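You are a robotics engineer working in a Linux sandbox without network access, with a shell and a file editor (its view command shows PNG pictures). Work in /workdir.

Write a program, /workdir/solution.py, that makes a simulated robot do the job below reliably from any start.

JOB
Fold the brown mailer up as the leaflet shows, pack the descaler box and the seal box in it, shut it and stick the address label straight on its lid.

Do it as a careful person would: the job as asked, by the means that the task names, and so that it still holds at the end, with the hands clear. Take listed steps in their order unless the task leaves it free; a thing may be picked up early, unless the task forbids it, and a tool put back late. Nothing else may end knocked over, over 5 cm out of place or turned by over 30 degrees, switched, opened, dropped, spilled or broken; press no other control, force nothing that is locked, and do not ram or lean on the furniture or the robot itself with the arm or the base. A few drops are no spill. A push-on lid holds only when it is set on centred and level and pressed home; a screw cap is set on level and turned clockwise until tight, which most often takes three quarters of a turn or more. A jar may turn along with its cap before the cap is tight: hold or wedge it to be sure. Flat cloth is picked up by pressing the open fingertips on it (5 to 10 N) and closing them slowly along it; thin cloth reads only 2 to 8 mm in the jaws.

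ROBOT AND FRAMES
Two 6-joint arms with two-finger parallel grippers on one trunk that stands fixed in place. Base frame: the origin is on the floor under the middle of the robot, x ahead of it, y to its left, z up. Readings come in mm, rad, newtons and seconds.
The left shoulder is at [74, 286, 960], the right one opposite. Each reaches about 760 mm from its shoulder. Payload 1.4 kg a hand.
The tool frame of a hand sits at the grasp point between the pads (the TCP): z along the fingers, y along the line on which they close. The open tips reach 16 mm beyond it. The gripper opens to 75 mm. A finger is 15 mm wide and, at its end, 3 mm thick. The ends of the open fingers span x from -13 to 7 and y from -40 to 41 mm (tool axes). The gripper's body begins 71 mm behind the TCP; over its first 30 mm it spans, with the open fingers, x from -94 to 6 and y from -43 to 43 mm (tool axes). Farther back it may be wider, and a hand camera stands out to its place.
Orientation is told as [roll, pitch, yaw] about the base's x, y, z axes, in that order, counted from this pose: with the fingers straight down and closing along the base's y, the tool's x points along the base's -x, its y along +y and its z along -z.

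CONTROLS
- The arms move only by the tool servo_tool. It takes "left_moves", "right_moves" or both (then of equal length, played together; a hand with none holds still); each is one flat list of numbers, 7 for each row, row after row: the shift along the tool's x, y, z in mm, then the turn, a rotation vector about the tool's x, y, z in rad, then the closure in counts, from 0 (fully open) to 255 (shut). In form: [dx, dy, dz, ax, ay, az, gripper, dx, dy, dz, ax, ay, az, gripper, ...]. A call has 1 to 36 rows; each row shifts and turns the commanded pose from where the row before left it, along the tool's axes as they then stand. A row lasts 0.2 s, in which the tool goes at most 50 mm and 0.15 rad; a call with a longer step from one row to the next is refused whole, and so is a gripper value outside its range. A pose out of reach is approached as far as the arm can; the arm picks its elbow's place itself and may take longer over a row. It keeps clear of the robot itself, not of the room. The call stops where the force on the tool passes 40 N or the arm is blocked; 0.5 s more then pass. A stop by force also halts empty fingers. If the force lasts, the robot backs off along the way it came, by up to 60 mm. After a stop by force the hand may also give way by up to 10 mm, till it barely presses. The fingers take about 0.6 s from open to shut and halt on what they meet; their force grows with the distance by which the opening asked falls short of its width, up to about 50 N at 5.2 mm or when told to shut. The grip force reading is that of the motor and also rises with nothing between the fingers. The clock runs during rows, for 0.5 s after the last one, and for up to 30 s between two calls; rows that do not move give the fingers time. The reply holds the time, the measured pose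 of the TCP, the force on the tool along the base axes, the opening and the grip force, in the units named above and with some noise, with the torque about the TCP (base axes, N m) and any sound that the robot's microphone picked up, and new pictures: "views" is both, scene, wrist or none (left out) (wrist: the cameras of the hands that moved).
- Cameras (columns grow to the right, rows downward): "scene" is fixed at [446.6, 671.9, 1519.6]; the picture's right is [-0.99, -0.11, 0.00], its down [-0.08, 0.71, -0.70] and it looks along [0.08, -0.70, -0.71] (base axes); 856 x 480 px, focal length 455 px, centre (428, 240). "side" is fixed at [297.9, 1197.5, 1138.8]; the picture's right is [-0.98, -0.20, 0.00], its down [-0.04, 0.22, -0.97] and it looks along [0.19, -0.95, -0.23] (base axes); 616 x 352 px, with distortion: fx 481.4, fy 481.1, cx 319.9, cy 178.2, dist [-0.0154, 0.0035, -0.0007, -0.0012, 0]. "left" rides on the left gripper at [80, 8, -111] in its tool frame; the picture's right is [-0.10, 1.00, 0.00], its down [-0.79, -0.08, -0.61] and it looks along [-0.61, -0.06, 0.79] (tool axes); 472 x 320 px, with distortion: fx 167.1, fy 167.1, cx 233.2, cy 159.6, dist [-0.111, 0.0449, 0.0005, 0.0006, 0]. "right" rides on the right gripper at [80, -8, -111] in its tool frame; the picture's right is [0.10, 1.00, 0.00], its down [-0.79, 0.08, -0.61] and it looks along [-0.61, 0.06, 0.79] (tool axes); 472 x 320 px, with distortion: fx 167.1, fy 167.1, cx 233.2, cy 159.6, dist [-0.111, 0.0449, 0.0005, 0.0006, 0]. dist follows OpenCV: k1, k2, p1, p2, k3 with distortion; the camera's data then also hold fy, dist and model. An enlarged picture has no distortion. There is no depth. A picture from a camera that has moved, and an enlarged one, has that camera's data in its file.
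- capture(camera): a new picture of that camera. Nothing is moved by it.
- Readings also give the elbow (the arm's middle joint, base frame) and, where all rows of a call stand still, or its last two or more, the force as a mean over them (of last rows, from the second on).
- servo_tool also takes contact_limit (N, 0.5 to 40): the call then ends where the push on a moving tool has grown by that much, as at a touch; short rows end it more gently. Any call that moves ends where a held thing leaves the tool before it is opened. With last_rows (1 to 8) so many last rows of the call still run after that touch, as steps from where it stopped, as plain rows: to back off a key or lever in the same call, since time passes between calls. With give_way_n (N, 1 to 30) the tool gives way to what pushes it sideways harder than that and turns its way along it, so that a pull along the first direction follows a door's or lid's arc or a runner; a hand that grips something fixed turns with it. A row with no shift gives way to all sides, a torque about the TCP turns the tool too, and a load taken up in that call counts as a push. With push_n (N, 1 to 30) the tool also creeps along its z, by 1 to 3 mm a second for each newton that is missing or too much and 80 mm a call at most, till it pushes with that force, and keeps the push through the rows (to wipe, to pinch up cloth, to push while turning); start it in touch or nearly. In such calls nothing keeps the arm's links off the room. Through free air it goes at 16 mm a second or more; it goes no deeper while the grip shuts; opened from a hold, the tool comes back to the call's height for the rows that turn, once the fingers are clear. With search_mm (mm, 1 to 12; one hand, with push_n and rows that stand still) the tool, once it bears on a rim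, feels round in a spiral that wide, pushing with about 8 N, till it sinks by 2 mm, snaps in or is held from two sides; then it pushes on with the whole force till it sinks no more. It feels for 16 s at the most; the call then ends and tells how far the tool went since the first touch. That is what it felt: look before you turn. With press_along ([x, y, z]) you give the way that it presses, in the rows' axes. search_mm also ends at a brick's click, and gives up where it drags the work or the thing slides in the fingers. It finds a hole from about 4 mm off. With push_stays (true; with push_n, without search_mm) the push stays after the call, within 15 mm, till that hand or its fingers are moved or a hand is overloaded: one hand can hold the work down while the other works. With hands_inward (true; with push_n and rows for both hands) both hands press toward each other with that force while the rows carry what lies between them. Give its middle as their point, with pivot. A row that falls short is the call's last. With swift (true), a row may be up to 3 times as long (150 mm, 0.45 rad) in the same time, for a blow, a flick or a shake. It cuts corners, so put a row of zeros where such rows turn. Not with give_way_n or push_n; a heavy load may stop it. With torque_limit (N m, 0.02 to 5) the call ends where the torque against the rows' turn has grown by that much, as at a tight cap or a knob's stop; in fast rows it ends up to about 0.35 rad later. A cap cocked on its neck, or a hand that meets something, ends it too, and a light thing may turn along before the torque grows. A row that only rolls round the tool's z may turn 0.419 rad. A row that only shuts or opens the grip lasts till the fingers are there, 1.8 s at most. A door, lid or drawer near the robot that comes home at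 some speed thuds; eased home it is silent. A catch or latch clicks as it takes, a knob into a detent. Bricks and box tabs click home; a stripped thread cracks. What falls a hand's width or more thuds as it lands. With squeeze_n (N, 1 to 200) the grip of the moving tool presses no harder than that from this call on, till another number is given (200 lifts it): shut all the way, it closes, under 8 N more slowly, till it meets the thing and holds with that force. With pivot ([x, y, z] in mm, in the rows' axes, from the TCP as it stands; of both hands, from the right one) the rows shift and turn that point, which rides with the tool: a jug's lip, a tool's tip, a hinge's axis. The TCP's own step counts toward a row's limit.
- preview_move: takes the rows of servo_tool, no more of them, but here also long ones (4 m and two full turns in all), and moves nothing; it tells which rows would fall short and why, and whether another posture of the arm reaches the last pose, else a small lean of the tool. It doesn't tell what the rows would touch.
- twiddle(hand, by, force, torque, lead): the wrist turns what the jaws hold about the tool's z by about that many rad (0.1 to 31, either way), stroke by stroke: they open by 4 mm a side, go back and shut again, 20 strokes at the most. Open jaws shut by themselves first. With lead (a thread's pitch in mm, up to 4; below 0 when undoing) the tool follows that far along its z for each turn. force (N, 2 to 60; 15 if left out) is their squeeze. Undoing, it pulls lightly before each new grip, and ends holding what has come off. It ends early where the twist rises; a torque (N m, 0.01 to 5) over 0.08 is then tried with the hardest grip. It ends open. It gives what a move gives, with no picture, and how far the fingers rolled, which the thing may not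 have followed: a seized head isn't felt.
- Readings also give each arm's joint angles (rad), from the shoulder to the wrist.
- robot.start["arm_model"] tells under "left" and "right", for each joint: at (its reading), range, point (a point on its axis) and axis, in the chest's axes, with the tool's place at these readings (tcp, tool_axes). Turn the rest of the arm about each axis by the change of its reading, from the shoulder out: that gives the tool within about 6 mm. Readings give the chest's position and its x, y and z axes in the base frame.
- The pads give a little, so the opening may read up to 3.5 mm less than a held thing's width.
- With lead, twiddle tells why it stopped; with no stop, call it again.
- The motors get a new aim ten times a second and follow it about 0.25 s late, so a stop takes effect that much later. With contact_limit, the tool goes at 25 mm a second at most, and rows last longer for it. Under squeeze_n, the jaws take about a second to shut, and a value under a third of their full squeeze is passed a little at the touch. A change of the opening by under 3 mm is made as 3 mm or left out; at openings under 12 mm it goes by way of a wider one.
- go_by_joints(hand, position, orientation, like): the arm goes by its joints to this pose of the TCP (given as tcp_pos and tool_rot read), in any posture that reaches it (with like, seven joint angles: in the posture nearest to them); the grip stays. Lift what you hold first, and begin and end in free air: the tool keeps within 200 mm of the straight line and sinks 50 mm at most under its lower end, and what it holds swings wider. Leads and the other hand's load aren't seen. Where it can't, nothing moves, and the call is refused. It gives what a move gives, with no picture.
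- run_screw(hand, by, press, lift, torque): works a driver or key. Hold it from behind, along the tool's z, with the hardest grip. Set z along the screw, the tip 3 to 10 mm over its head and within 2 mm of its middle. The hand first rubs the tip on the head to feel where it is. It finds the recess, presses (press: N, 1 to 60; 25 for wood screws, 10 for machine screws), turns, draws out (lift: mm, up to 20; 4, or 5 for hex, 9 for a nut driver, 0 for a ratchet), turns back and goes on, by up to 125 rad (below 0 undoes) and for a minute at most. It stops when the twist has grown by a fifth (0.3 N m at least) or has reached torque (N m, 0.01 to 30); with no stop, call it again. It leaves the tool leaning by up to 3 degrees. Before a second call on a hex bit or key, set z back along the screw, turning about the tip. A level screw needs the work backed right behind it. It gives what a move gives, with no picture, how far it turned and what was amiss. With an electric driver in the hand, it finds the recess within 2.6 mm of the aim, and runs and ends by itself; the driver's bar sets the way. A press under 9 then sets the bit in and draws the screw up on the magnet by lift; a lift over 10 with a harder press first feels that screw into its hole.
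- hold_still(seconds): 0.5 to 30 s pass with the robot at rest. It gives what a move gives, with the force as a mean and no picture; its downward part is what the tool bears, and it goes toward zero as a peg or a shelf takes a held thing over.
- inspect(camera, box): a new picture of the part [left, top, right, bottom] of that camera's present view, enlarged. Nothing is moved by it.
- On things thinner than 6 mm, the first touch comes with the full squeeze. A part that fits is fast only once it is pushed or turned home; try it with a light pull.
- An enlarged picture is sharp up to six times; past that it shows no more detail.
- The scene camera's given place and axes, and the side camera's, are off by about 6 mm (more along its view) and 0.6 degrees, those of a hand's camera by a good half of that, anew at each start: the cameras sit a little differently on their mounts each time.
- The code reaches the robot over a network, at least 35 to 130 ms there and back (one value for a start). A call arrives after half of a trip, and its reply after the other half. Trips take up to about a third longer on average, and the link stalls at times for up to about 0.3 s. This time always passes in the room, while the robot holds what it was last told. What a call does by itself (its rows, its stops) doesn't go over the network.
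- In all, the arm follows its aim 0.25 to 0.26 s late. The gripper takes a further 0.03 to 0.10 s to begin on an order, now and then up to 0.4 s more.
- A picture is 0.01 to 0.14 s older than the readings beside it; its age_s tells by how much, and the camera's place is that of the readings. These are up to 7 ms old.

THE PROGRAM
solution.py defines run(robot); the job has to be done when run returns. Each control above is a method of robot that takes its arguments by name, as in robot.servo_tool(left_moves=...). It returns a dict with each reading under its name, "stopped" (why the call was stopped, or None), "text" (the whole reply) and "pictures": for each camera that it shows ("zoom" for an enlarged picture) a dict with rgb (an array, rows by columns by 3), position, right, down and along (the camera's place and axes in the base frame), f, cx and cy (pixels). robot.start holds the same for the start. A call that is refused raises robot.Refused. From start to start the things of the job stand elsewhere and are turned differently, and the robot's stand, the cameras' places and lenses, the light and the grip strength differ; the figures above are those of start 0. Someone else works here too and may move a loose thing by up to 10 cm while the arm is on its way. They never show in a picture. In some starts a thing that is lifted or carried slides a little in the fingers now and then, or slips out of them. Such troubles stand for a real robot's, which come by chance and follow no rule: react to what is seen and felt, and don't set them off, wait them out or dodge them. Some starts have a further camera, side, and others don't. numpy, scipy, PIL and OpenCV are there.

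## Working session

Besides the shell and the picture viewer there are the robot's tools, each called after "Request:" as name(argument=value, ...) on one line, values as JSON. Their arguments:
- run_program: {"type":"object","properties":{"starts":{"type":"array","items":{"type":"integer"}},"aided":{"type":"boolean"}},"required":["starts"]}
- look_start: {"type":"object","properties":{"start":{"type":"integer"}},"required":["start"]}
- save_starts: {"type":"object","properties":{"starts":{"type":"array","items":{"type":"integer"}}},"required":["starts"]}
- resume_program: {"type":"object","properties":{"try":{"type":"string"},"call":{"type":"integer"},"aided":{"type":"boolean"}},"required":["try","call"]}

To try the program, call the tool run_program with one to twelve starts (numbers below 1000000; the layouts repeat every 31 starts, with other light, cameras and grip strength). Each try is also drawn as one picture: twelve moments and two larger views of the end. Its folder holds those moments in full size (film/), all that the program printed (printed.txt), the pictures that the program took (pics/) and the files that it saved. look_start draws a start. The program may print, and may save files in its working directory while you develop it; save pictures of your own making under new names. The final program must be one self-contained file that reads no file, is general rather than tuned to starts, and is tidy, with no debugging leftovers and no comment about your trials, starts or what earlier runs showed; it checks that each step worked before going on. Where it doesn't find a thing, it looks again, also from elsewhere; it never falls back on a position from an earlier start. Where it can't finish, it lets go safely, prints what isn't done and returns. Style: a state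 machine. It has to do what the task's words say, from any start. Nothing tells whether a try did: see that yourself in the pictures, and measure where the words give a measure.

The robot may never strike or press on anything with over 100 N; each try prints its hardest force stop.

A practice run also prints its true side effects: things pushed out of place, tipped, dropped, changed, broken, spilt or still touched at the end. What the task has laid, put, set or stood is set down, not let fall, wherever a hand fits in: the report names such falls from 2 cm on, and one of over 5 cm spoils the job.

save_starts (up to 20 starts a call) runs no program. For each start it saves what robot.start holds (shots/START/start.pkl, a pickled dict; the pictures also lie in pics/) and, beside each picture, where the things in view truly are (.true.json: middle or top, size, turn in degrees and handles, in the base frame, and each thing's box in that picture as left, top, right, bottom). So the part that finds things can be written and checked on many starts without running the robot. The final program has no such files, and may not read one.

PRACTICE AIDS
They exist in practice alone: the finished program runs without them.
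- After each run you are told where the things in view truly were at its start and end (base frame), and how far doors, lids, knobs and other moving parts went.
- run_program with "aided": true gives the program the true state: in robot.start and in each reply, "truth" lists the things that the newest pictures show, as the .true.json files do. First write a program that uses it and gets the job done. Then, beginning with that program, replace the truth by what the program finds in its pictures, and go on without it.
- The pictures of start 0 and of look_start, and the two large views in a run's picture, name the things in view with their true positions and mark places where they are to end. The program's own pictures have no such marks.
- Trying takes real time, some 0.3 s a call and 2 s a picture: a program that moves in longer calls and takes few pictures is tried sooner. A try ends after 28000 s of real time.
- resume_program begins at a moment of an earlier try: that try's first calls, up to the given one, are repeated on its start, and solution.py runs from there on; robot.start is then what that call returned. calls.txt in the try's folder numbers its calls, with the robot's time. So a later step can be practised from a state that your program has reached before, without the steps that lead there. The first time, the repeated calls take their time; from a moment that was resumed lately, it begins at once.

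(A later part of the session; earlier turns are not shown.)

```bash
cd /workdir; cat src/skills.py src/job.py
```

```text
from seeing import *

# ---------------------------------------------------------------- what both hands know how to do

CREASE_MOMENT = 0.9  # N mm for each mm of a crease's length
U, V = X, Y
OTHER = {"left": "right", "right": "left"}
DETOURS = sorted((vec(aside, -lift, fold, lift - fold, 0, 0) for aside in (0, 0.3, 0.6) for lift in (0, 0.15, 0.3, 0.5, 0.75)
                  for fold in (0, 0.35, -0.3)), key=np.linalg.norm)


def leaning(along_u, along_v, flat_side):
    """Axes of a hand whose fingers point down and by so many degrees along u and v."""
    return tool_axes(vec(np.tan(np.radians(along_u)), np.tan(np.radians(along_v)), -1), flat_side)


def touching(point, axes, direction, gap=0.0, force=0.0, finger=None):
    """The goal in which the foremost part of the fingertips, or of the one on that side, meets a point and pushes."""
    sides = (-1, 1) if finger is None else (np.sign(axes[:, 1] @ finger),)
    corners = np.array([(x, s * (gap / 2 + y), TIP[2]) for x in (-7, 7) for s in sides for y in (0, 3)])
    lead = corners @ axes.T @ direction
    weights = np.exp(lead - lead.max())
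    return Goal(point, axes, gap, weights @ corners / weights.sum(), force * direction)


class Skills:
    def __init__(self, robot):
        self.hands = Hands(robot)
        self.eyes = Eyes(self.hands)
        self.mailer, self.held = None, None
        self.parking = {side: min((vec(-SIGN[side] * heading, 0.0, 1.65, 1.35, np.pi / 2, 0) for heading in (0.8, 1.2, 1.6, 2.0)),
                                  key=lambda joints: self.eyes.share_hidden(arm_spheres(side, joints, OPEN))) for side in SIGN}

    def clearance(self, side, joints, gap, things):
        """The least distance of an arm from the robot, the table, the things on the board and the spheres given."""
        spheres = arm_spheres(side, joints, gap)
        beside_board = np.hypot(np.maximum(spheres[:, 1] - 30, 0), np.maximum(spheres[:, 2] - TABLE - 90, 0))
        return min(gap_to_trunk(spheres), gap_between(spheres, things),
                   (np.minimum(spheres[:, 2] - TABLE, beside_board) - spheres[:, 3]).min())

    def swing(self, side, goal):
        """Takes a hand through free air, by way of the joints, with the least detour that keeps it clear."""
        arm, other = self.hands[side], self.hands[OTHER[side]]
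        things = arm_spheres(other.side, other.joints + other.errors[:6], other.gap)
        if self.mailer:
            things = np.vstack([things, self.mailer.spheres()])
        start, end, share = arm.joints_for(arm.goal), arm.joints_for(goal), np.linspace(0, 1, 13)[:, None]
        gap, best = max(arm.gap, goal.gap), (-np.inf, None)
        for detour in DETOURS:
            path = start + (end - start) * share + np.sin(np.pi * share) * detour * [-SIGN[side], 1, 1, 1, 1, 1]
            path[1:-1] = np.clip(path[1:-1], JOINT_LOW + 0.08, JOINT_HIGH - 0.08)
            gaps = np.array([self.clearance(side, joints + arm.errors[:6], gap, things) for joints in path])
            spare = (gaps - np.minimum(20, np.minimum(gaps[0] + 60 * share, gaps[-1] + 60 * (1 - share))[:, 0] - 3)).min()
            best = max(best, (spare, path), key=lambda pair: pair[0])
            if spare >= 0:
                break
        arm.trim = np.zeros(6)
        count = 2 if abs(end - start).max() < 0.9 else 1
        self.hands.move(speed=240, turn=42, **{side: [arm.goal_at(joints, gap=goal.gap) for joints in best[1][count:-1:count]] + [goal]})

    def park(self, *sides):
        for side in sides:
            self.swing(side, self.hands[side].goal_at(self.parking[side], gap=OPEN))

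    def look(self, doubts=(), drift=8.0):
        views = [self.eyes.scene_view(self.mailer.place(0, 30, 0), 300)] + [self.eyes.hand_view(side) for side in SIGN if abs(self.hands[side].joints - self.parking[side]).max() > 0.2]
        self.mailer, share, sure = fit_mailer(views, self.mailer, dict(doubts), drift)
        if self.held:
            self.note_hold(*self.held[:2])
        return views, share, sure

    def note_hold(self, side, spot):
        """Notes where a spot of the floor, and the mailer's heading, lie in the hand that holds it."""
        position, axes = self.hands[side].pose()
        self.held = side, spot, (self.mailer.place(spot) - position) @ axes, self.mailer.place.axes[:, 0] @ axes

    def follow(self):
        """Takes the mailer's place from the hand that holds it."""
        side, spot, point, heading = self.held
        position, axes = self.hands[side].pose()
        yaw = self.mailer.place.yaw + wrap(np.degrees(np.arctan2(*(axes @ heading)[1::-1])) - self.mailer.place.yaw)
        self.mailer.place = Frame(*(position + axes @ point - about(Z, yaw) @ spot)[:2], yaw)

    def pin(self, side, point, axes, force=14.0, gap=0.0, above=90.0):
        """Presses the fingertips down on a point."""
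        hands, goal = self.hands, touching(point, axes, -Z, gap, force)
        free = goal.but(force=(0, 0, 0))
        self.swing(side, free.shifted(above * unit(Z - axes[:, 2])))
        hands.move(speed=100, **{side: free.shifted(6 * Z)})
        hands.settle(side, within=2)
        hands.move(speed=50, **{side: goal})

    def drag(self, side, target):
        """Draws the mailer along with the hand that pins it."""
        arm, place = self.hands[side], self.mailer.place
        pinned = arm.goal.shifted(target - place.origin)
        self.hands.move(speed=80, **{side: [arm.goal.but(force=-6 * Z), pinned.but(force=2.6 * unit(target - place.origin) - 6 * Z)]})
        self.hands.settle(side, pressed=[Z], within=2)
        self.hands.move(**{side: pinned})
        self.mailer.place = Frame(*target[:2], place.yaw)

    def lift_off(self, side, way=None):
        """Takes the strain off an arm, sideways first, and draws the hand back."""
        arm = self.hands[side]
        free = Goal(*arm.pose(), arm.goal.gap, np.zeros(3)).held_at(arm.goal.at)
        way = 90 * unit(Z - free.axes[:, 2]) if way is None else way
        arm.trim = np.zeros(6)
        self.hands.move(speed=100, **{side: [free.but(force=Z * min(0, arm.goal.force[2]))] * 2 + [free, free.shifted(way)]})

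    def scoop(self, side, panel, edge, axes, degrees, push, gap=OPEN, follow=1.0, curl=0.0):
        """Lifts a panel off the table: the pad of one open finger presses against its edge and rises with it."""
        hands, place = self.hands, self.mailer.place
        _, hinge, outward, _ = PANELS[panel]
        hinge = place(*(vec(*edge) - outward[:2] * ((vec(*edge) - hinge) @ outward[:2])), CARD / 2)
        outward = place.axes @ outward
        lowest = touching(hinge, axes, -Z, gap).at
        at = vec(lowest[0], np.sign(axes[:, 1] @ outward) * gap / 2, TIP[2])
        goal = Goal(place(*edge, max(0, (axes @ (at - lowest))[2])), axes, gap, at)
        beside = goal.shifted(7 * outward)
        self.swing(side, beside.shifted(60 * unit(Z - axes[:, 2])))
        hands.move(speed=100, **{side: beside.shifted(8 * Z)})
        hands.settle(side, within=1.5)
        hands.move(speed=40, **{side: [beside.but(force=-3 * Z), goal.but(force=-3 * Z - push * outward)]})
        self.show("on edge", side)
        lift, crease = CREASE_MOMENT * crease_length(panel) / np.linalg.norm(goal.point - hinge), np.cross(outward, Z)
        path = []
        for angle in np.linspace(0, degrees, 7)[1:]:
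            turn = about(crease, angle)
            point = hinge + turn @ (goal.point - hinge) * (1 - curl * (angle / degrees) ** 2)
            force = turn @ ((1 + lift * min(1, angle / 15)) * Z - push * outward)
            path.append(goal.but(point=point, axes=about(crease, follow * angle) @ axes, force=force))
        hands.move(speed=200, turn=42, **{side: path})
        self.show("scooped", side)
        eased = hands[side].goal.but(force=(0, 0, 0))
        hands.move(speed=60, **{side: [eased, eased.shifted(turn @ (25 * outward + 10 * Z))]})

    def pushing(self, panel, spot, axes, angle, gap=0.0, off=0.0, finger=None):
        """The goal in which the fingertips hold a panel at an angle by a spot on its underside, or stand off from it."""
        _, hinge, outward, _ = PANELS[panel]
        turn, shift = Mailer(self.mailer.place, {**self.mailer.angles, panel: angle}).poses()[panel]
        force = 0.0 if off else CREASE_MOMENT * crease_length(panel) / ((vec(*spot) - hinge) @ outward[:2])
        return touching(turn @ vec(*spot, -off) + shift, axes, turn[:, 2], gap, force, finger)

    def calibration_goals(self, side, count):
        """Postures, as unlike each other as can be, from which the hand's camera sees the blank."""
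        arm, place, choices = self.hands[side], self.mailer.place, []
        dice = np.random.default_rng(0)
        while len(choices) < 150:
            point = place(dice.uniform(-170, 130), dice.uniform(-170, 200), dice.uniform(45, 130))
            axes = rotation(vec(dice.uniform(-0.9, 0.9), dice.uniform(-0.8, 0.3), 0)) @ about(Z, dice.uniform(-150, 150)) @ tool_axes(-Z, -X)
            goal = Goal(point, axes, OPEN)
            eye, look = goal.position + axes @ CAMERA_PLACE[side], axes @ CAMERA_AXES[side][:, 2]
            if look[2] > -0.55 or np.linalg.norm(eye + look * (TABLE - eye[2]) / look[2] - place(0, 50, 0)) > 150:
                continue
            joints = arm.joints_for(goal)
            spheres = arm_spheres(side, joints, OPEN)
            floor = TABLE + np.where(spheres[:, 1] < 90, 115, 35)
            if joint_room(joints) > 0.15 and gap_to_trunk(spheres) > 30 and (spheres[:, 2] - spheres[:, 3] > floor).all():
                choices.append((joints, goal))
        weight = vec(2, 1.5, 1, 1, 1.3, 0.5)
        chosen = [min(choices, key=lambda choice: abs(choice[0][4] - np.pi / 2) + abs(choice[0][5]) - 2 * joint_room(choice[0]))]
        while len(chosen) < count:
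            chosen.append(max(choices, key=lambda choice: min(np.linalg.norm((choice[0] - c[0]) * weight) for c in chosen)))
        return [chosen[0][1]] + [goal for _, goal in sorted(chosen[1:], key=lambda choice: choice[0][5])]

    def calibrate(self):
        hands, eyes = self.hands, self.eyes
        scene = eyes.scene_view(self.mailer.place(0, 70, 0), 330)
        in_scene, score = find_blank(scene.camera)
        place, sightings, mounts = in_scene, [], {}
        self.mailer = Mailer(place)
        for side in SIGN:
            arm, shots = hands[side], []
            goals = self.calibration_goals(side, 11)
            for goal in goals:
                self.swing(side, goal)
                hands.wait()
                camera = eyes.picture(side)
                shots.append((camera, joints_of_picture(arm, camera)))
            self.park(side)
            brightest = shots[0][0].placed(np.zeros(3), np.eye(3))
            brightest.image = np.percentile([camera.image for camera, _ in shots], 75, axis=0)
            mounts[side] = fit_mount(side, brightest)
            if mounts[side] is None:
                raise Trouble(f"the {side} hand's fingers were not seen")
            hidden = hand_mask(in_hand(brightest, side, mounts[side]), OPEN)
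            for camera, joints in shots:
                pivot = arm.pose_at(joints, arm.errors)[0]
                found = locate_camera(true_camera(arm, camera, joints, arm.errors), place, hidden, pivot)
                if found:
                    seen = found[0].placed(place.local(found[0].position), place.axes.T @ found[0].axes)
                    sightings.append((side, joints, place.local(pivot), seen, found[1]))
                    place, misses = fit_arms(hands, sightings, mounts, place)
            if sum(sighting[0] == side for sighting in sightings) < 7 or np.median(misses) > 2.5:
                raise Trouble(f"the {side} arm could not be measured against the blank")
        self.misses = misses
        pivot = in_scene.origin
        rough = np.r_[place.origin - pivot, 0, 0, np.radians(place.yaw - in_scene.yaw)]
        points, ways = blank_outline()
        moved = scene.camera.moved(rough, pivot)
        fit = fit_camera(moved, scene.warmth, place(points), ways @ place.axes.T, place.origin,
                         vec(3, 3, 10, 0.012, 0.012, 0.005), (6, 4, 3, 2), scene.hidden)
        true, given = moved.moved(fit[0], place.origin), eyes.scene
        eyes.scene_error = np.r_[true.position - given.position, rotation_vector(true.axes @ scene.camera.axes.T @ rotation(eyes.scene_error[0][3:]))], given.position
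        self.mailer = Mailer(place)
from skills import *

# ---------------------------------------------------------------- the job

TURNING_SPOT = vec(395, 280, TABLE)
WALL_SPOT = Frame(410, 235, 10)
HOLD_DOWN = 18.0


class Job(Skills):
    def find_blank(self):
        self.park("left", "right")
        place, score = find_blank(self.eyes.scene_view().camera)
        if score < 0.45:
            raise Trouble("the flat mailer was not found")
        self.mailer = Mailer(place)

    def slide_blank(self, target):
        self.pin("left", self.mailer.place(0, 0, CARD), tool_axes(-Z, -X), force=6)
        self.drag("left", target)
        self.lift_off("left")

    def turn_blank(self, yaw, spot, way):
        """The right hand pins the middle of the floor and the left one pushes a spot of the blank's edge round it."""
        hands, place = self.hands, self.mailer.place
        outward = unit((place.origin - SHOULDER["right"]) * [1, 1, 0])
        self.pin("right", place(0, 0, CARD), tool_axes(1.1 * outward - Z, np.cross(outward, Z)), force=6)

        def on_edge(frame, off=0.0, force=0.0):
            point, push = frame(spot - off * way), frame.axes @ way
            away = (point - SHOULDER["left"]) * [1, 1, 0]
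            axes = tool_axes(unit(away) * np.clip((np.linalg.norm(away) - 380) / 350, 0, 1) - Z, -away)
            goal = touching(point, axes, -Z, force=3)
            return goal.shifted(-push * (push @ axes @ (touching(point, axes, push).at - goal.at)), force=goal.force + force * push)

        self.pin("left", on_edge(place, 10).point, on_edge(place, 10).axes, force=3)
        frames = [Frame(*place.origin[:2], angle) for angle in np.linspace(place.yaw, yaw, 2 + int(abs(yaw - place.yaw) / 8))]
        hands.move(speed=80, left=[on_edge(frame, force=3) for frame in frames])
        hands.settle("left", pressed=[Z], within=3)
        self.show("turned", "left", "right")
        self.lift_off("left")
        self.lift_off("right")
        self.mailer.place = frames[-1]

    def overfold(self, side, panel, spot, lean, stages):
        """Pushes a wall over by a fingertip, through stages of an angle and a force, and lets it spring back."""
        def pushing(angle, **more):
            return self.pushing(panel, spot, self.mailer.place.axes @ lean(angle), angle, **more)

        for angle, force in stages:
            goal = pushing(angle)
            self.hands.track(side, [goal.but(force=force * unit(goal.force))])
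            self.show(f"push {angle}", side)
        self.hands.move(speed=80, **{side: [pushing(angle, off=2) for angle in (stages[-1][0] - 10, 115, 90, 65)]})

    def raise_back_wall(self):
        hands, place = self.hands, self.mailer.place
        self.swing("left", Goal(place(0, FLAP_EDGE, 90), place.axes @ leaning(0, -5, -U), OPEN))
        self.pin("right", place(0, 2, CARD), place.axes @ leaning(36, 28, -U), force=11)
        hands.move(right=hands["right"].goal.but(force=place.axes @ vec(0, 1.5, -11)))
        self.scoop("left", "back", (0, FLAP_EDGE), place.axes @ leaning(0, -5, -U), 44, 4.5, curl=0.04)
        self.mailer.angles.update(lid=12)
        self.look({"flap": 10, "lid": 15, "back": 5})
        place = self.mailer.place

        def wedge(radius, degrees, askew, lean, force=(0, 0, 0)):
            along, up = polar(degrees)
            return Goal(place(0, HALF_DEPTH + radius * along, radius * up), place.axes @ about(Z, askew) @ leaning(0, -lean, -U), force=place.axes @ force)

        hands.move(left=[wedge(280, 30, 20, 20), wedge(265, 6, 25, 42), wedge(255, 2, 25, 45), wedge(205, 3, 22, 50),
                         wedge(185, 20, 18, 52), wedge(165, 48, 10, 55)])
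        hands.move(speed=100, left=[wedge(110, 38, 5, 58), wedge(82, 12, 0, 58)])
        hands.settle("left", within=2)
        hands.move(speed=60, left=[wedge(70, 3, 0, 58, (0, 0, -1)), wedge(50, 3, 0, 58, (0, -2, -1))])
        self.overfold("left", "back", (0, 113), lambda angle: leaning(0, -np.interp(angle, (110, 150), (58, 46)), -U),
                      ((20, 4), (45, 4), (75, 4), (100, 6), (120, 9), (135, 13), (145, 18), (150, 21)))
        self.lift_off("left", place.axes @ vec(0, 75, 0))
        self.lift_off("right")
        self.mailer.angles.update(back=78, lid=-18)
        self.look({"back": 15, "lid": 25, "flap": 15, "left back ear": 15, "right back ear": 15})

    def close_on(self, side, goal, least=1.2, squeeze=40):
        self.hands.move(dwell=5, options={"squeeze_n": squeeze}, **{side: goal.but(gap=0)})
        if self.hands[side].gap < least:
            raise Trouble(f"the {side} hand closed on nothing")

    def grip_wall(self, side, panel, spot, skew):
        """Takes a standing wall between the fingers, which come down along it."""
        hands, goal = self.hands, self.mailer.gripping(panel, spot, skew, 36)
        up = self.mailer.poses()[panel][0] @ PANELS[panel][2]
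        self.swing(side, goal.shifted(85 * up))
        hands.move(speed=100, **{side: goal.shifted(48 * up)})
        hands.settle(side, within=1.5)
        hands.move(speed=80, **{side: goal})
        hands.settle(side, within=1.5)
        self.close_on(side, goal)

    def bend(self, side, panel, degrees):
        """Folds the panel that a hand holds to an angle."""
        goal, (_, hinge, outward, _) = self.hands[side].goal, PANELS[panel]
        centre, crease = self.mailer.point(panel, *hinge), self.mailer.poses()[panel][0] @ np.cross(outward, Z)
        self.hands.move(speed=60, **{side: [goal.turned(centre, about(crease, (degrees - self.mailer.angles[panel]) * t)) for t in (0.5, 1)]})
        self.mailer.angles[panel] = degrees

    def carry(self, side, target, lift=5.0, helped=False):
        """The hand that holds the mailer lifts it a little and sets it down in another place; the other may go along."""
        hands, place = self.hands, self.mailer.place
        goals = {side: hands[side].goal.but(force=(0, 0, 0))}
        if helped:
            goals[OTHER[side]] = hands[OTHER[side]].goal
        shift, turn = target.origin - place.origin, target.yaw - place.yaw
        places = [place.moved(*shift[:2] * t, turn * t).raised(lift) for t in np.linspace(0, 1, 2 + int(abs(turn) / 15))]
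        self.mailer.place = target
        hands.move(speed=100, turn=30, **{hand: [goal.carried(place, there) for there in places] for hand, goal in goals.items()})
        hands.settle(side, within=1.5)
        goals[side] = goals[side].but(force=-HOLD_DOWN * Z)
        hands.move(speed=40, **{hand: goal.carried(place, target) for hand, goal in goals.items()})

    def fold_ear(self, side, ear, leans, most=140):
        hands = self.hands
        wall, _, outward, _ = PANELS[ear]
        s, spot = outward[0], (139 * outward[0], 90 * PANELS[wall][2][1])

        def pushing(angle, off=0.0):
            inward, backward, facing = (np.interp(angle, (20, 90), pair) for pair in zip(*leans))
            axes = leaning(-s * inward, backward, about(Z, -s * facing) @ -V)
            return self.pushing(ear, spot, self.mailer.place.axes @ axes, angle, off=off)

        self.follow()
        ready = pushing(self.mailer.angles[ear], 30)
        self.swing(side, ready.shifted(self.mailer.place.axes @ outward * 60 + 40 * Z))
        hands.move(speed=100, **{side: ready})
        hands.settle(side, within=2)
        self.show("ready", side)
        for angles in ((15, 30), (45, 60, 75), (90, 105), (120, most - 8), (most,)):
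            self.follow()
            self.mailer.angles[wall] += np.clip(90 - self.mailer.angles[wall], 0, 2)
            hands.move(speed=60, **{side: [pushing(angle) for angle in angles]})
            hands[side].correct(gain=0.5)
            self.show(f"ear {angles[-1]}", side)
        hands.move(speed=80, **{side: [pushing(angle, 2) for angle in (most - 15, 105, 85)]})
        self.lift_off(side, -70 * hands[side].goal.axes[:, 2])
        self.mailer.angles[ear] = 0.54 * most

    def raise_side(self, side, target):
        """Scoops up a side's inner wall, grips it, and draws the outer wall up by it while the mailer slides to the target."""
        hands, holder, s = self.hands, OTHER[side], SIGN[side]
        self.follow()
        down, place, skew, inner = hands[holder].goal, self.mailer.place, 0.65 * V, f"{side} inner"

        def folded(outer, rolled):
            return self.mailer.folded({f"{side} outer": outer, f"{side} rim": rolled / 2, inner: rolled / 2})

        outward, axes = s * place.axes[:, 0], folded(8, 54).gripping(inner, (0, 0), skew).axes

        def on_edge(angle, gap, off=0.0):
            along, up = polar(angle)
            force = min(1.6, angle / 15) * (along * Z - up * outward) - 1.5 * along * (along * outward + up * Z)
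            return Goal(place(s * (164 + (66 + off) * along), -8, 14 - 4 * up + 66 * up), axes, gap,
                        vec(0, np.sign(axes[:, 1] @ outward) * gap / 2, 6), 0 * Z if off else force)

        self.swing(side, on_edge(0, 60, 14).shifted(60 * Z))
        lifted = place.raised(8, vec(-230 * s, 0, 0), about(V, -1.5 * s))
        hands.move(speed=80, **{side: on_edge(0, 60, 14), holder: down.carried(place, lifted, force=Z)})
        hands.settle(side, within=2)
        self.show("beside", side, holder)
        hands.move(speed=40, **{side: [on_edge(0, 60), on_edge(14, 60)]})
        self.show("on edge", side, holder)
        hands.move(speed=60, **{side: on_edge(30, 60), holder: down})
        for angle, gap in ((30, 60), (45, 50), (60, 40), (68, 30)):
            hands.track(side, [on_edge(angle, gap)])
            self.show(f"scooped {angle}", side, holder)

        def pulling(outer, rolled, gap=0.0, force=0.0):
            state = folded(outer, rolled)
            return state.gripping(inner, (214 * s, -8), skew, gap).but(force=force * state.poses()[f"{side} outer"][0][:, 2])

        self.follow()
        hands.track(side, [pulling(5, 57, 26)])
        hands.settle(side, within=2)
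        self.show("round", side)
        self.close_on(side, pulling(5, 57))
        self.show("gripped", side)
        hands[side].trim = np.zeros(6)
        hands.move(speed=60, **{side: [pulling(20, 48, force=1.5), pulling(35, 38, force=2)]})
        self.show("pulled", side, holder)
        self.carry(holder, target, helped=True)
        self.show("carried", side, holder)
        for outer, rolled in ((55, 25), (75, 12), (88, 2), (96, -4)):
            self.follow()
            hands.move(speed=60, **{side: pulling(outer, rolled, force=1.5 + outer / 60)})
            turn = folded(outer, rolled).poses()[f"{side} outer"][0]
            hands[side].correct([turn[:, 0], turn[:, 1]], gain=0.6)
            self.show(f"outer {outer}", side, holder)
        hands[side].trim = np.zeros(6)
        hands.move(speed=80, **{side: [pulling(75, 12, force=1), pulling(55, 25)]})
        hands.move(dwell=2, **{side: pulling(55, 25, 40)})
        hands.move(**{side: pulling(55, 25, 40).shifted(50 * Z)})
        self.mailer = folded(48, 22)

    def straddling(self, side, inner, outer, force=(0, 0)):
        """The goal with the fingers across a side wall; each tip, and the force, is given outward and upward."""
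        s, place = SIGN[side], self.mailer.place
        span = np.subtract(outer, inner)
        axes = place.axes @ about(V, s * np.degrees(np.arctan2(-span[1], span[0]))) @ leaning(0, 33, -V)
        gap = np.linalg.norm(span)
        at = TIP - Y * gap / 2 * np.sign(axes[:, 1] @ place.axes[:, 0] * s)
        return Goal(place(s * inner[0], 4, inner[1]), axes, gap, at, place.axes @ vec(s * force[0], 0, force[1]))

    def hold_back_wall(self):
        """The left hand takes the back wall by its end, together with the flat ear, and stands it up."""
        hands = self.hands

        def gripping(angle, tilt, gap):
            turn = self.mailer.folded({"back": tilt}).poses()["back"][0]
            return Goal(self.mailer.folded({"back": angle}).point("back", -118, 84), turn @ tool_axes(0.55 * U - V, U), gap)

        angle = self.mailer.angles["back"]
        goal = gripping(angle, angle + 5, 36)
        way = -goal.axes[:, 2]
        self.swing("left", goal.shifted(90 * way))
        hands.move(speed=100, left=goal.shifted(60 * way))
        hands.settle("left", within=1.5)
        hands.move(speed=60, left=goal)
        hands.settle("left", within=1.5)
        self.show("round back", "left")
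        self.close_on("left", gripping(angle + 3, angle + 5, 0))
        self.show("closed", "left")
        hands.move(speed=40, left=gripping(89, 89, 0).but(force=-HOLD_DOWN * Z))
        hands.settle("left", pressed=[Z])
        self.mailer.angles.update(back=89, lid=-8)
        self.note_hold("left", vec(-EAR_HINGE, HALF_DEPTH, 0))
```

```bash
cd /workdir; cat src/mailer.py src/seeing.py src/dev.py
```

```text
from geometry import *

# ---------------------------------------------------------------- the mailer
# Its own axes: u to its right, v toward its lid, from the middle of its floor.

CARD = 3.0
WALL = 63.0
HALF_DEPTH, HALF_WIDTH, EAR_HINGE, WING_HINGE = 61.5, 98.3, 94.8, 87.0
LID_HINGE, FLAP_HINGE, FLAP_EDGE, SIDE_EDGE = 124.4, 244.6, 303.0, 230.3
SIGN = {"left": -1, "right": 1}


def symmetric(half):
    return half + [(-u, v) for u, v in half[::-1]]


def panel_table():
    """name: (parent, a point of the hinge, the way in which the panel lies from it, corners)"""
    ear = [(EAR_HINGE, 64.5), (149, 64.5), (153, 68.5), (153, 106), (129, 120), (EAR_HINGE, 122)]
    wing = [(WING_HINGE, 128), (100, 131), (115, 140), (130, 158), (142, 178), (142, 220), (WING_HINGE, 238)]
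    panels = {
        "floor": (None, (0, 0), Y, symmetric([(HALF_WIDTH, -HALF_DEPTH), (HALF_WIDTH, HALF_DEPTH)])),
        "front": ("floor", (0, -HALF_DEPTH), -Y, symmetric([(95, -LID_HINGE), (95, -HALF_DEPTH)])),
        "back": ("floor", (0, HALF_DEPTH), Y, symmetric([(95, HALF_DEPTH), (95, LID_HINGE)])),
        "lid": ("back", (0, LID_HINGE), Y, symmetric([(88, LID_HINGE), (88, FLAP_HINGE)])),
        "flap": ("lid", (0, FLAP_HINGE), Y, symmetric([(83, FLAP_HINGE), (83, 283), (77, 297), (63, FLAP_EDGE)])),
    }
    for side, s in SIGN.items():
        for name, parent, hinge, corners in (
                ("front ear", "front", EAR_HINGE, [(u, -v) for u, v in ear[::-1]]),
                ("back ear", "back", EAR_HINGE, ear),
                ("wing", "lid", WING_HINGE, wing),
                ("outer", "floor", HALF_WIDTH, [(HALF_WIDTH, -63), (161.4, -63), (161.4, 63), (HALF_WIDTH, 63)]),
                ("rim", f"{side} outer", 161.4, [(161.4, -59), (168.2, -59), (168.2, 59), (161.4, 59)]),
                ("inner", f"{side} rim", 168.2, [(168.2, -59), (230, -56), (230, 56), (168.2, 59)])):
            panels[f"{side} {name}"] = parent, (s * hinge, 0), s * X, [(s * u, v) for u, v in corners[::s]]
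    return panels


PANELS = panel_table()


def crease_length(panel):
    _, _, outward, corners = PANELS[panel]
    return np.ptp(np.array(corners) @ np.cross(outward, Z)[:2])


def panel_poses(angles):
    """For each panel the turn and shift that take its points from the flat blank to the folded mailer."""
    poses = {}
    for name, (parent, hinge, outward, _) in PANELS.items():
        turn, shift = poses.get(parent, (np.eye(3), np.zeros(3)))
        fold, pivot = about(np.cross(outward, Z), angles.get(name, 0.0)), vec(*hinge, CARD / 2)
        poses[name] = turn @ fold, shift + turn @ (pivot - fold @ pivot)
    return poses


def blank_outline(step=3.0):
    """Points on the flat blank's upper edge, and the way along the edge (card on the left) at each."""
    lines = [[(11, -124.4), (95, -124.4)], [(95, -122), (129, -120), (153, -106), (153, -68.5)],
             [(168.2, -59), (230, -56), (230, -48)], [(230, -17), (230, 17)], [(230, 48), (230, 56), (168.2, 59)],
             [(153, 68.5), (153, 106), (129, 120), (105, 121.4)], [(115, 140), (130, 158), (142, 178), (142, 220), (90, 237)],
             [(83, 247), (83, 283), (77, 297), (63, 303), (0, 303)]]
    points, ways = [], []
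    for line in lines + [[(-u, v) for u, v in line[::-1]] for line in lines]:
        for a, b in zip(line, line[1:]):
            a, b = vec(*a, CARD), vec(*b, CARD)
            count = max(1, int(np.linalg.norm(b - a) / step))
            points += [a + (b - a) * (i + 0.5) / count for i in range(count)]
            ways += [unit(b - a)] * count
    return np.array(points), np.array(ways)
from cameras import *

# ---------------------------------------------------------------- seeing the folded mailer


def panel_edges(step=4.0):
    """For each panel, points round the edge of both its faces, and the way along the edge at each."""
    edges = {}
    for name, (*_, corners) in PANELS.items():
        points, ways = [], []
        for a, b in zip(corners, corners[1:] + corners[:1]):
            a, b = vec(*a, 0), vec(*b, 0)
            count = max(1, int(np.linalg.norm(b - a) / step))
            points += [a + (b - a) * (i + 0.5) / count for i in range(count)]
            ways += [unit(b - a)] * count
        edges[name] = np.vstack([points, points + CARD * Z]), np.vstack([ways, ways])
    return edges


def panel_rings():
    """Each panel's outline, with enough points on it to bend in a wide lens."""
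    return {name: np.array([vec(*a, CARD / 2) + vec(*np.subtract(b, a), 0) * t
                            for a, b in zip(corners, corners[1:] + corners[:1]) for t in (0, 0.25, 0.5, 0.75)])
            for name, (*_, corners) in PANELS.items()}


def panel_grids(step=14.0):
    """Points spread over each panel."""
    grid = np.mgrid[-240:240:step, -130:310:step].reshape(2, -1).T
    return {name: np.vstack([RINGS[name]] + [vec(*p, CARD / 2) for p in grid if cv2.pointPolygonTest(np.float32(corners), p, False) > 0])
            for name, (*_, corners) in PANELS.items()}


EDGES, RINGS = panel_edges(), panel_rings()
GRIDS = panel_grids()


class Mailer:
    """Where the mailer lies and how far each of its creases is folded, in degrees."""

    def __init__(self, place, angles=()):
        self.place, self.angles = place, {**dict.fromkeys(PANELS, 0.0), **dict(angles)}

    def changed(self, change, names):
        return Mailer(self.place.moved(*change[:3]), {**self.angles, **{n: self.angles[n] + d for n, d in zip(names, change[3:])}})

    def folded(self, angles, place=None):
        return Mailer(place or self.place, {**self.angles, **angles})

    def gripping(self, panel, spot, skew, gap=0.0):
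        """The goal with a spot of a panel between the pads. The fingers point toward its crease and along skew,
        and their flat side faces away from skew."""
        turn, shift = self.poses()[panel]
        return Goal(turn @ vec(*spot, CARD / 2) + shift, turn @ tool_axes(skew - PANELS[panel][2], -skew), gap, np.zeros(3))

    def poses(self):
        return {name: (self.place.axes @ turn, self.place(shift)) for name, (turn, shift) in panel_poses(self.angles).items()}

    def point(self, panel, u, v, w=CARD / 2):
        turn, shift = self.poses()[panel]
        return turn @ vec(u, v, w) + shift

    def edges(self):
        poses = self.poses()
        return (np.vstack([EDGES[name][0] @ turn.T + shift for name, (turn, shift) in poses.items()]),
                np.vstack([EDGES[name][1] @ turn.T for name, (turn, _) in poses.items()]))

    def spheres(self):
        points = np.vstack([GRIDS[name] @ turn.T + shift for name, (turn, shift) in self.poses().items()])
        return np.c_[points, np.full(len(points), 3.0)]

    def silhouette(self, camera, scale=1.0, faces=(0,)):
        mask = np.zeros([int(n * scale) for n in camera.image.shape[:2]], np.uint8)
        for name, (turn, shift) in self.poses().items():
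            for w in faces:
                pixels = (camera.project((RINGS[name] + w * Z) @ turn.T + shift) + 0.5) * scale - 0.5
                cv2.fillPoly(mask, [np.int32(np.clip(pixels, -4000, 4000) * 16)], 1, shift=4)
        return mask


class View:
    """A camera in its true place, and which of its pixels the robot hides."""

    def __init__(self, camera, hidden):
        self.camera, self.hidden, self.warmth = camera, np.uint8(hidden), camera.warmth()
        self.scale = 200 / camera.image.shape[1]
        size = [int(n * self.scale) for n in camera.image.shape[1::-1]]
        self.votes = cv2.resize((camera.card() - 0.5) * (hidden == 0), size, interpolation=cv2.INTER_AREA)

    def agreement(self, mailer):
        return float((self.votes * mailer.silhouette(self.camera, self.scale)).sum())


def search_mailer(views, mailer, doubts, drift):
    """Moves the mailer and its doubtful creases, step by smaller step, till its silhouette covers the card best."""
    names = list(doubts)
    spread = vec(drift, drift, drift / 2.5, *doubts.values())
    change = np.zeros(len(spread))

    def merit(x):
        return sum(view.agreement(mailer.changed(x, names)) for view in views) - 2 * ((x / spread) ** 2).sum()

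    best = merit(change)
    for size in (1, 0.5, 0.25, 0.25, 0.12):
        for k in range(len(spread)):
            for trial in [change + np.eye(len(spread))[k] * spread[k] * size * t for t in (-2, -1, -0.5, 0.5, 1, 2)]:
                score = merit(trial)
                if score > best:
                    best, change = score, trial
    return change, spread


def fit_mailer(views, mailer, doubts, drift=8.0):
    """The mailer as the views show it, the share of its outline found, and how sure each doubtful crease now is."""
    names = list(doubts)
    change, spread = search_mailer(views, mailer, doubts, drift)
    for reach in (6, 4, 3, 2):
        guess, found, expected = mailer.changed(change, names), [], 0
        points, ways = guess.edges()
        for view in views:
            cover = guess.silhouette(view.camera, 2.0, (-CARD / 2, CARD / 2))
            pixels, normals = view.camera.normals(points, ways)
            normals *= np.where(sample(cover, 2 * (pixels + 3 * normals) + 0.5) > 0, -1, 1)[:, None]
            covered = [sample(cover, 2 * (pixels + k * normals) + 0.5) > 0 for k in (-3, 0.9, 2, 4)]
            seen = covered[0] & ~np.any(covered[1:], 0) & view.camera.shows(pixels) & (sample(view.hidden, pixels) == 0)
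            if seen.sum() > 10:
                edges, fall = find_edges(view.warmth, pixels[seen], normals[seen], reach)
                clear = fall > 0.2 * np.percentile(fall, 75)
                found.append((view.camera, np.flatnonzero(seen)[clear], edges[clear], normals[seen][clear]))
                expected += seen.sum()
        if not found:
            return mailer, 0.0, doubts

        def misfit(x):
            points = mailer.changed(x, names).edges()[0]
            return np.concatenate([((camera.project(points[used]) - edges) * normals).sum(1)
                                   for camera, used, edges, normals in found] + [x / spread])

        fit = least_squares(misfit, change, loss="cauchy", f_scale=max(0.7, reach / 4), x_scale=spread, ftol=1e-4)
        change = fit.x
    sure = 2 * np.sqrt(np.diag(np.linalg.pinv(fit.jac.T @ fit.jac)))[3:]
    return mailer.changed(change, names), (abs(fit.fun[:-len(spread)]) < 1.5).sum() / expected, dict(zip(names, sure))


class Eyes:
    """Takes pictures and puts their cameras in their true places."""

    def __init__(self, hands):
        self.hands, self.robot = hands, hands.robot
        self.scene = Camera(self.robot.start["pictures"]["scene"])
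        self.scene_error = np.zeros(6), self.scene.position

    def picture(self, name):
        return Camera(self.robot.capture(camera=name)["pictures"][name])

    def share_hidden(self, spheres):
        """How much of the table the spheres hide from the scene camera."""
        rays = np.mgrid[220:700:30, -400:500:30, TABLE:TABLE + 1].reshape(3, -1).T - self.scene.position
        rays /= np.linalg.norm(rays, axis=1, keepdims=True)
        centres = spheres[:, :3] - self.scene.position
        return ((centres**2).sum(1) - (rays @ centres.T) ** 2 < (spheres[:, 3] + 15) ** 2).any(1).mean()

    def robot_mask(self, camera, sides):
        mask = np.zeros(camera.image.shape[:2], np.uint8)
        for arm in (self.hands[side] for side in sides):
            for sphere in arm_spheres(arm.side, arm.joints + arm.errors[:6], arm.gap):
                centre = sphere[:3] + arm.errors[6:9]
                depth = (centre - camera.position) @ camera.axes[:, 2]
                if depth > 1.5 * sphere[3]:
                    radius = (sphere[3] + 5) / depth * camera.focal[0] + 2
                    cv2.circle(mask, [int(v) for v in camera.project(centre)], int(radius), 1, -1)
        return mask

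    def hand_view(self, side):
        arm, camera = self.hands[side], self.picture(side)
        true = true_camera(arm, camera, joints_of_picture(arm, camera), arm.errors)
        hidden = hand_mask(in_hand(camera, side, arm.errors[11:]), arm.gap) | self.robot_mask(true, set(SIGN) - {side})
        return View(true, hidden | camera.dark(2))

    def scene_view(self, centre=None, half=300.0):
        if centre is None:
            camera = self.picture("scene")
        else:
            given = self.scene.moved(*self.scene_error)
            pixels = given.project(centre + half * np.array([X, -X, Y, -Y, 0.8 * Z]))
            size = vec(*self.scene.image.shape[1::-1])
            box = np.r_[np.clip(pixels.min(0), 0, size - 40), np.clip(pixels.max(0), 40, size)]
            camera = Camera(self.robot.inspect(camera="scene", box=[int(v) for v in box])["pictures"]["zoom"])
        camera = camera.moved(*self.scene_error)
        return View(camera, self.robot_mask(camera, SIGN) | camera.dark(2))
"""experiment helpers: a spying robot, checkpoints for resume, dry runs"""
import pickle,glob,os,sys,traceback,json
from job import *
np.set_printoptions(precision=1,suppress=True,linewidth=200)
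SHORT={'front wall':'F','back wall':'B','right front ear':'rfe','left front ear':'lfe','right back ear':'rbe','left back ear':'lbe','right outer wall':'RO','left outer wall':'LO','right wall top':'RT','left wall top':'LT','right inner wall':'RI','left inner wall':'LI','lid':'LID','tuck flap':'TF','right lid wing':'rw','left lid wing':'lw'}
KNOWN={'stopped','text','time_s','pictures','truth','chest position','chest axes'}
class Spy:
    def __init__(s,robot): s.robot=robot;s.start=dict(robot.start);s.start['pictures']={'scene':pickle.load(open('/workdir/shots/0/start.pkl','rb'))['pictures']['scene'],**robot.start.get('pictures',{})};s.n=0;s.truth=robot.start.get('truth');s.Refused=robot.Refused;s.last=robot.start;s.log=[];s.known={}
    def __getattr__(s,name):
        def call(**k):
            r=getattr(s.robot,name)(**k);s.n+=1
            if r.get('truth'): s.truth=r['truth'];s.known.update(s.things())
            if 'left_tcp_pos' in r:
                s.last=r;extra={k:v for k,v in r.items() if k not in KNOWN and not k.startswith(('left_','right_')) and 'joints allow' not in k}
                if extra: print('   #%d extra'%s.n,extra)
            s.log.append((s.n,name,s.angles(),r.get('time_s')))
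            return r
        return call
    def things(s):
        t=s.truth;t=t['things'] if isinstance(t,dict) else t
        return {x['name']:x for x in t or []}
    def angles(s):
        now=s.things();th={**s.known,**now};m=th.get('brown mailer',{})
        return '%s y%d%s '%(','.join(str(int(v)) for v in m.get('centre',[])),m.get('yaw',0),' t%d'%m['tilt'] if m.get('tilt') else '')+' '.join('%s%s%d'%(SHORT.get(n[13:],n[13:]),'=' if n in now else '?',t['now']) for n,t in sorted(th.items()) if 'now' in t and abs(t['now'])>=1)
class Dev(Job):
    dry=False
    def __init__(s,robot):
        s.spy=Spy(robot);Job.__init__(s,s.spy)
    def show(s,tag,*sides):
        o='#%d %s'%(s.spy.n,tag);f=lambda v:','.join('%.0f'%x for x in v)
        for h in sides:
            a=s.hands[h];M=s.mailer.place.axes if s.mailer else np.eye(3);o+=' |%s e%s F%s'%(h[0],f(-a.miss()[:3]@M),f(a.push()@M))+(' g%.1f'%a.gap if abs(a.gap-a.goal.gap)>1.5 else '')
        print(o,'|',s.spy.angles())
    def seen(s,tag=''):
        m=s.mailer;print('   seen',tag,m.place.origin[:2],'%.1f'%m.place.yaw,' '.join('%s=%.0f'%(''.join(w[0] for w in n.split()) if ' ' in n else n,a) for n,a in m.angles.items() if abs(a)>=1))
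    def look(s,*a,tag='',**k):
        if s.dry: return
        views,share,sure=Job.look(s,*a,**k);s.seen(tag+' q%.2f'%share+''.join(' ~%.0f'%v for v in sure.values()));s.overlay(views,'v');return views,share,sure
    def checkpoint(s,name):
        if s.dry: return
        st={k:v for k,v in vars(s).items() if k not in('spy','hands','eyes')}
        pickle.dump((s.spy.n,st,s.hands.arms,{k:v for k,v in vars(s.eyes).items() if k not in('hands','robot')}),open('cp_%s.pkl'%name,'wb'));print('checkpoint',name,'call',s.spy.n)
    def restore(s,run,name):
        s.spy.n,st,s.hands.arms,ey=pickle.load(open(glob.glob('/workdir/runs/%s*/cp_%s.pkl'%(run,name))[0],'rb'));st.pop('dry',0);st.pop('touching',0);vars(s).update(st);vars(s.eyes).update(ey)
        if s.dry: s.spy.robot.set(s.hands.arms)
    def snap(s,cam='scene',centre=None,half=220):
        if s.dry: return
        if cam in SIGN: return s.eyes.picture(cam)
        c=s.eyes.scene if cam=='scene' else s.cams.get(cam) or Camera(pickle.load(open('/workdir/shots/0/start.pkl','rb'))['pictures']['side'])
        P=s.mailer.place(0,0,50) if centre is None else centre;x,y=c.project(P);h=half/((P-c.position)@c.axes[:,2])*c.focal[0];H,W=c.image.shape[:2]
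        s.spy.inspect(camera=cam,box=[int(max(0,x-h*1.3)),int(max(0,y-h)),int(min(W,x+h*1.3)),int(min(H,y+h))])
    def overlay(s,views,name):
        for i,v in enumerate(views):
            im=np.ascontiguousarray(np.uint8(v.camera.image[...,::-1]));k=2 if im.shape[1]<500 else 1;im=cv2.resize(im,None,fx=k,fy=k)
            for p in v.camera.project(s.mailer.edges()[0][::2]): cv2.circle(im,tuple(int(x) for x in np.clip((p+.5)*k,-9,5000)),0,(0,0,255),-1)
            cv2.imwrite('ov_%04d_%s%d.png'%(s.spy.n,name,i),im)
def experiment(f):
    def run(robot):
        d=Dev(robot);d.dry=getattr(robot,'dry',False) is True
        d.cams={k:Camera(v) for k,v in robot.start.get('pictures',{}).items() if k in('scene','side')}
        try: f(d)
        except Trouble as e:
            print('TROUBLE',e,[l.strip()[-60:] for l in traceback.format_exc().split('\n') if 'File' in l][1:-2])
            d.show('trouble','left','right');d.snap()
        finally:
            if not d.dry: pickle.dump(d.spy.log,open('log.pkl','wb'))
    return run
```

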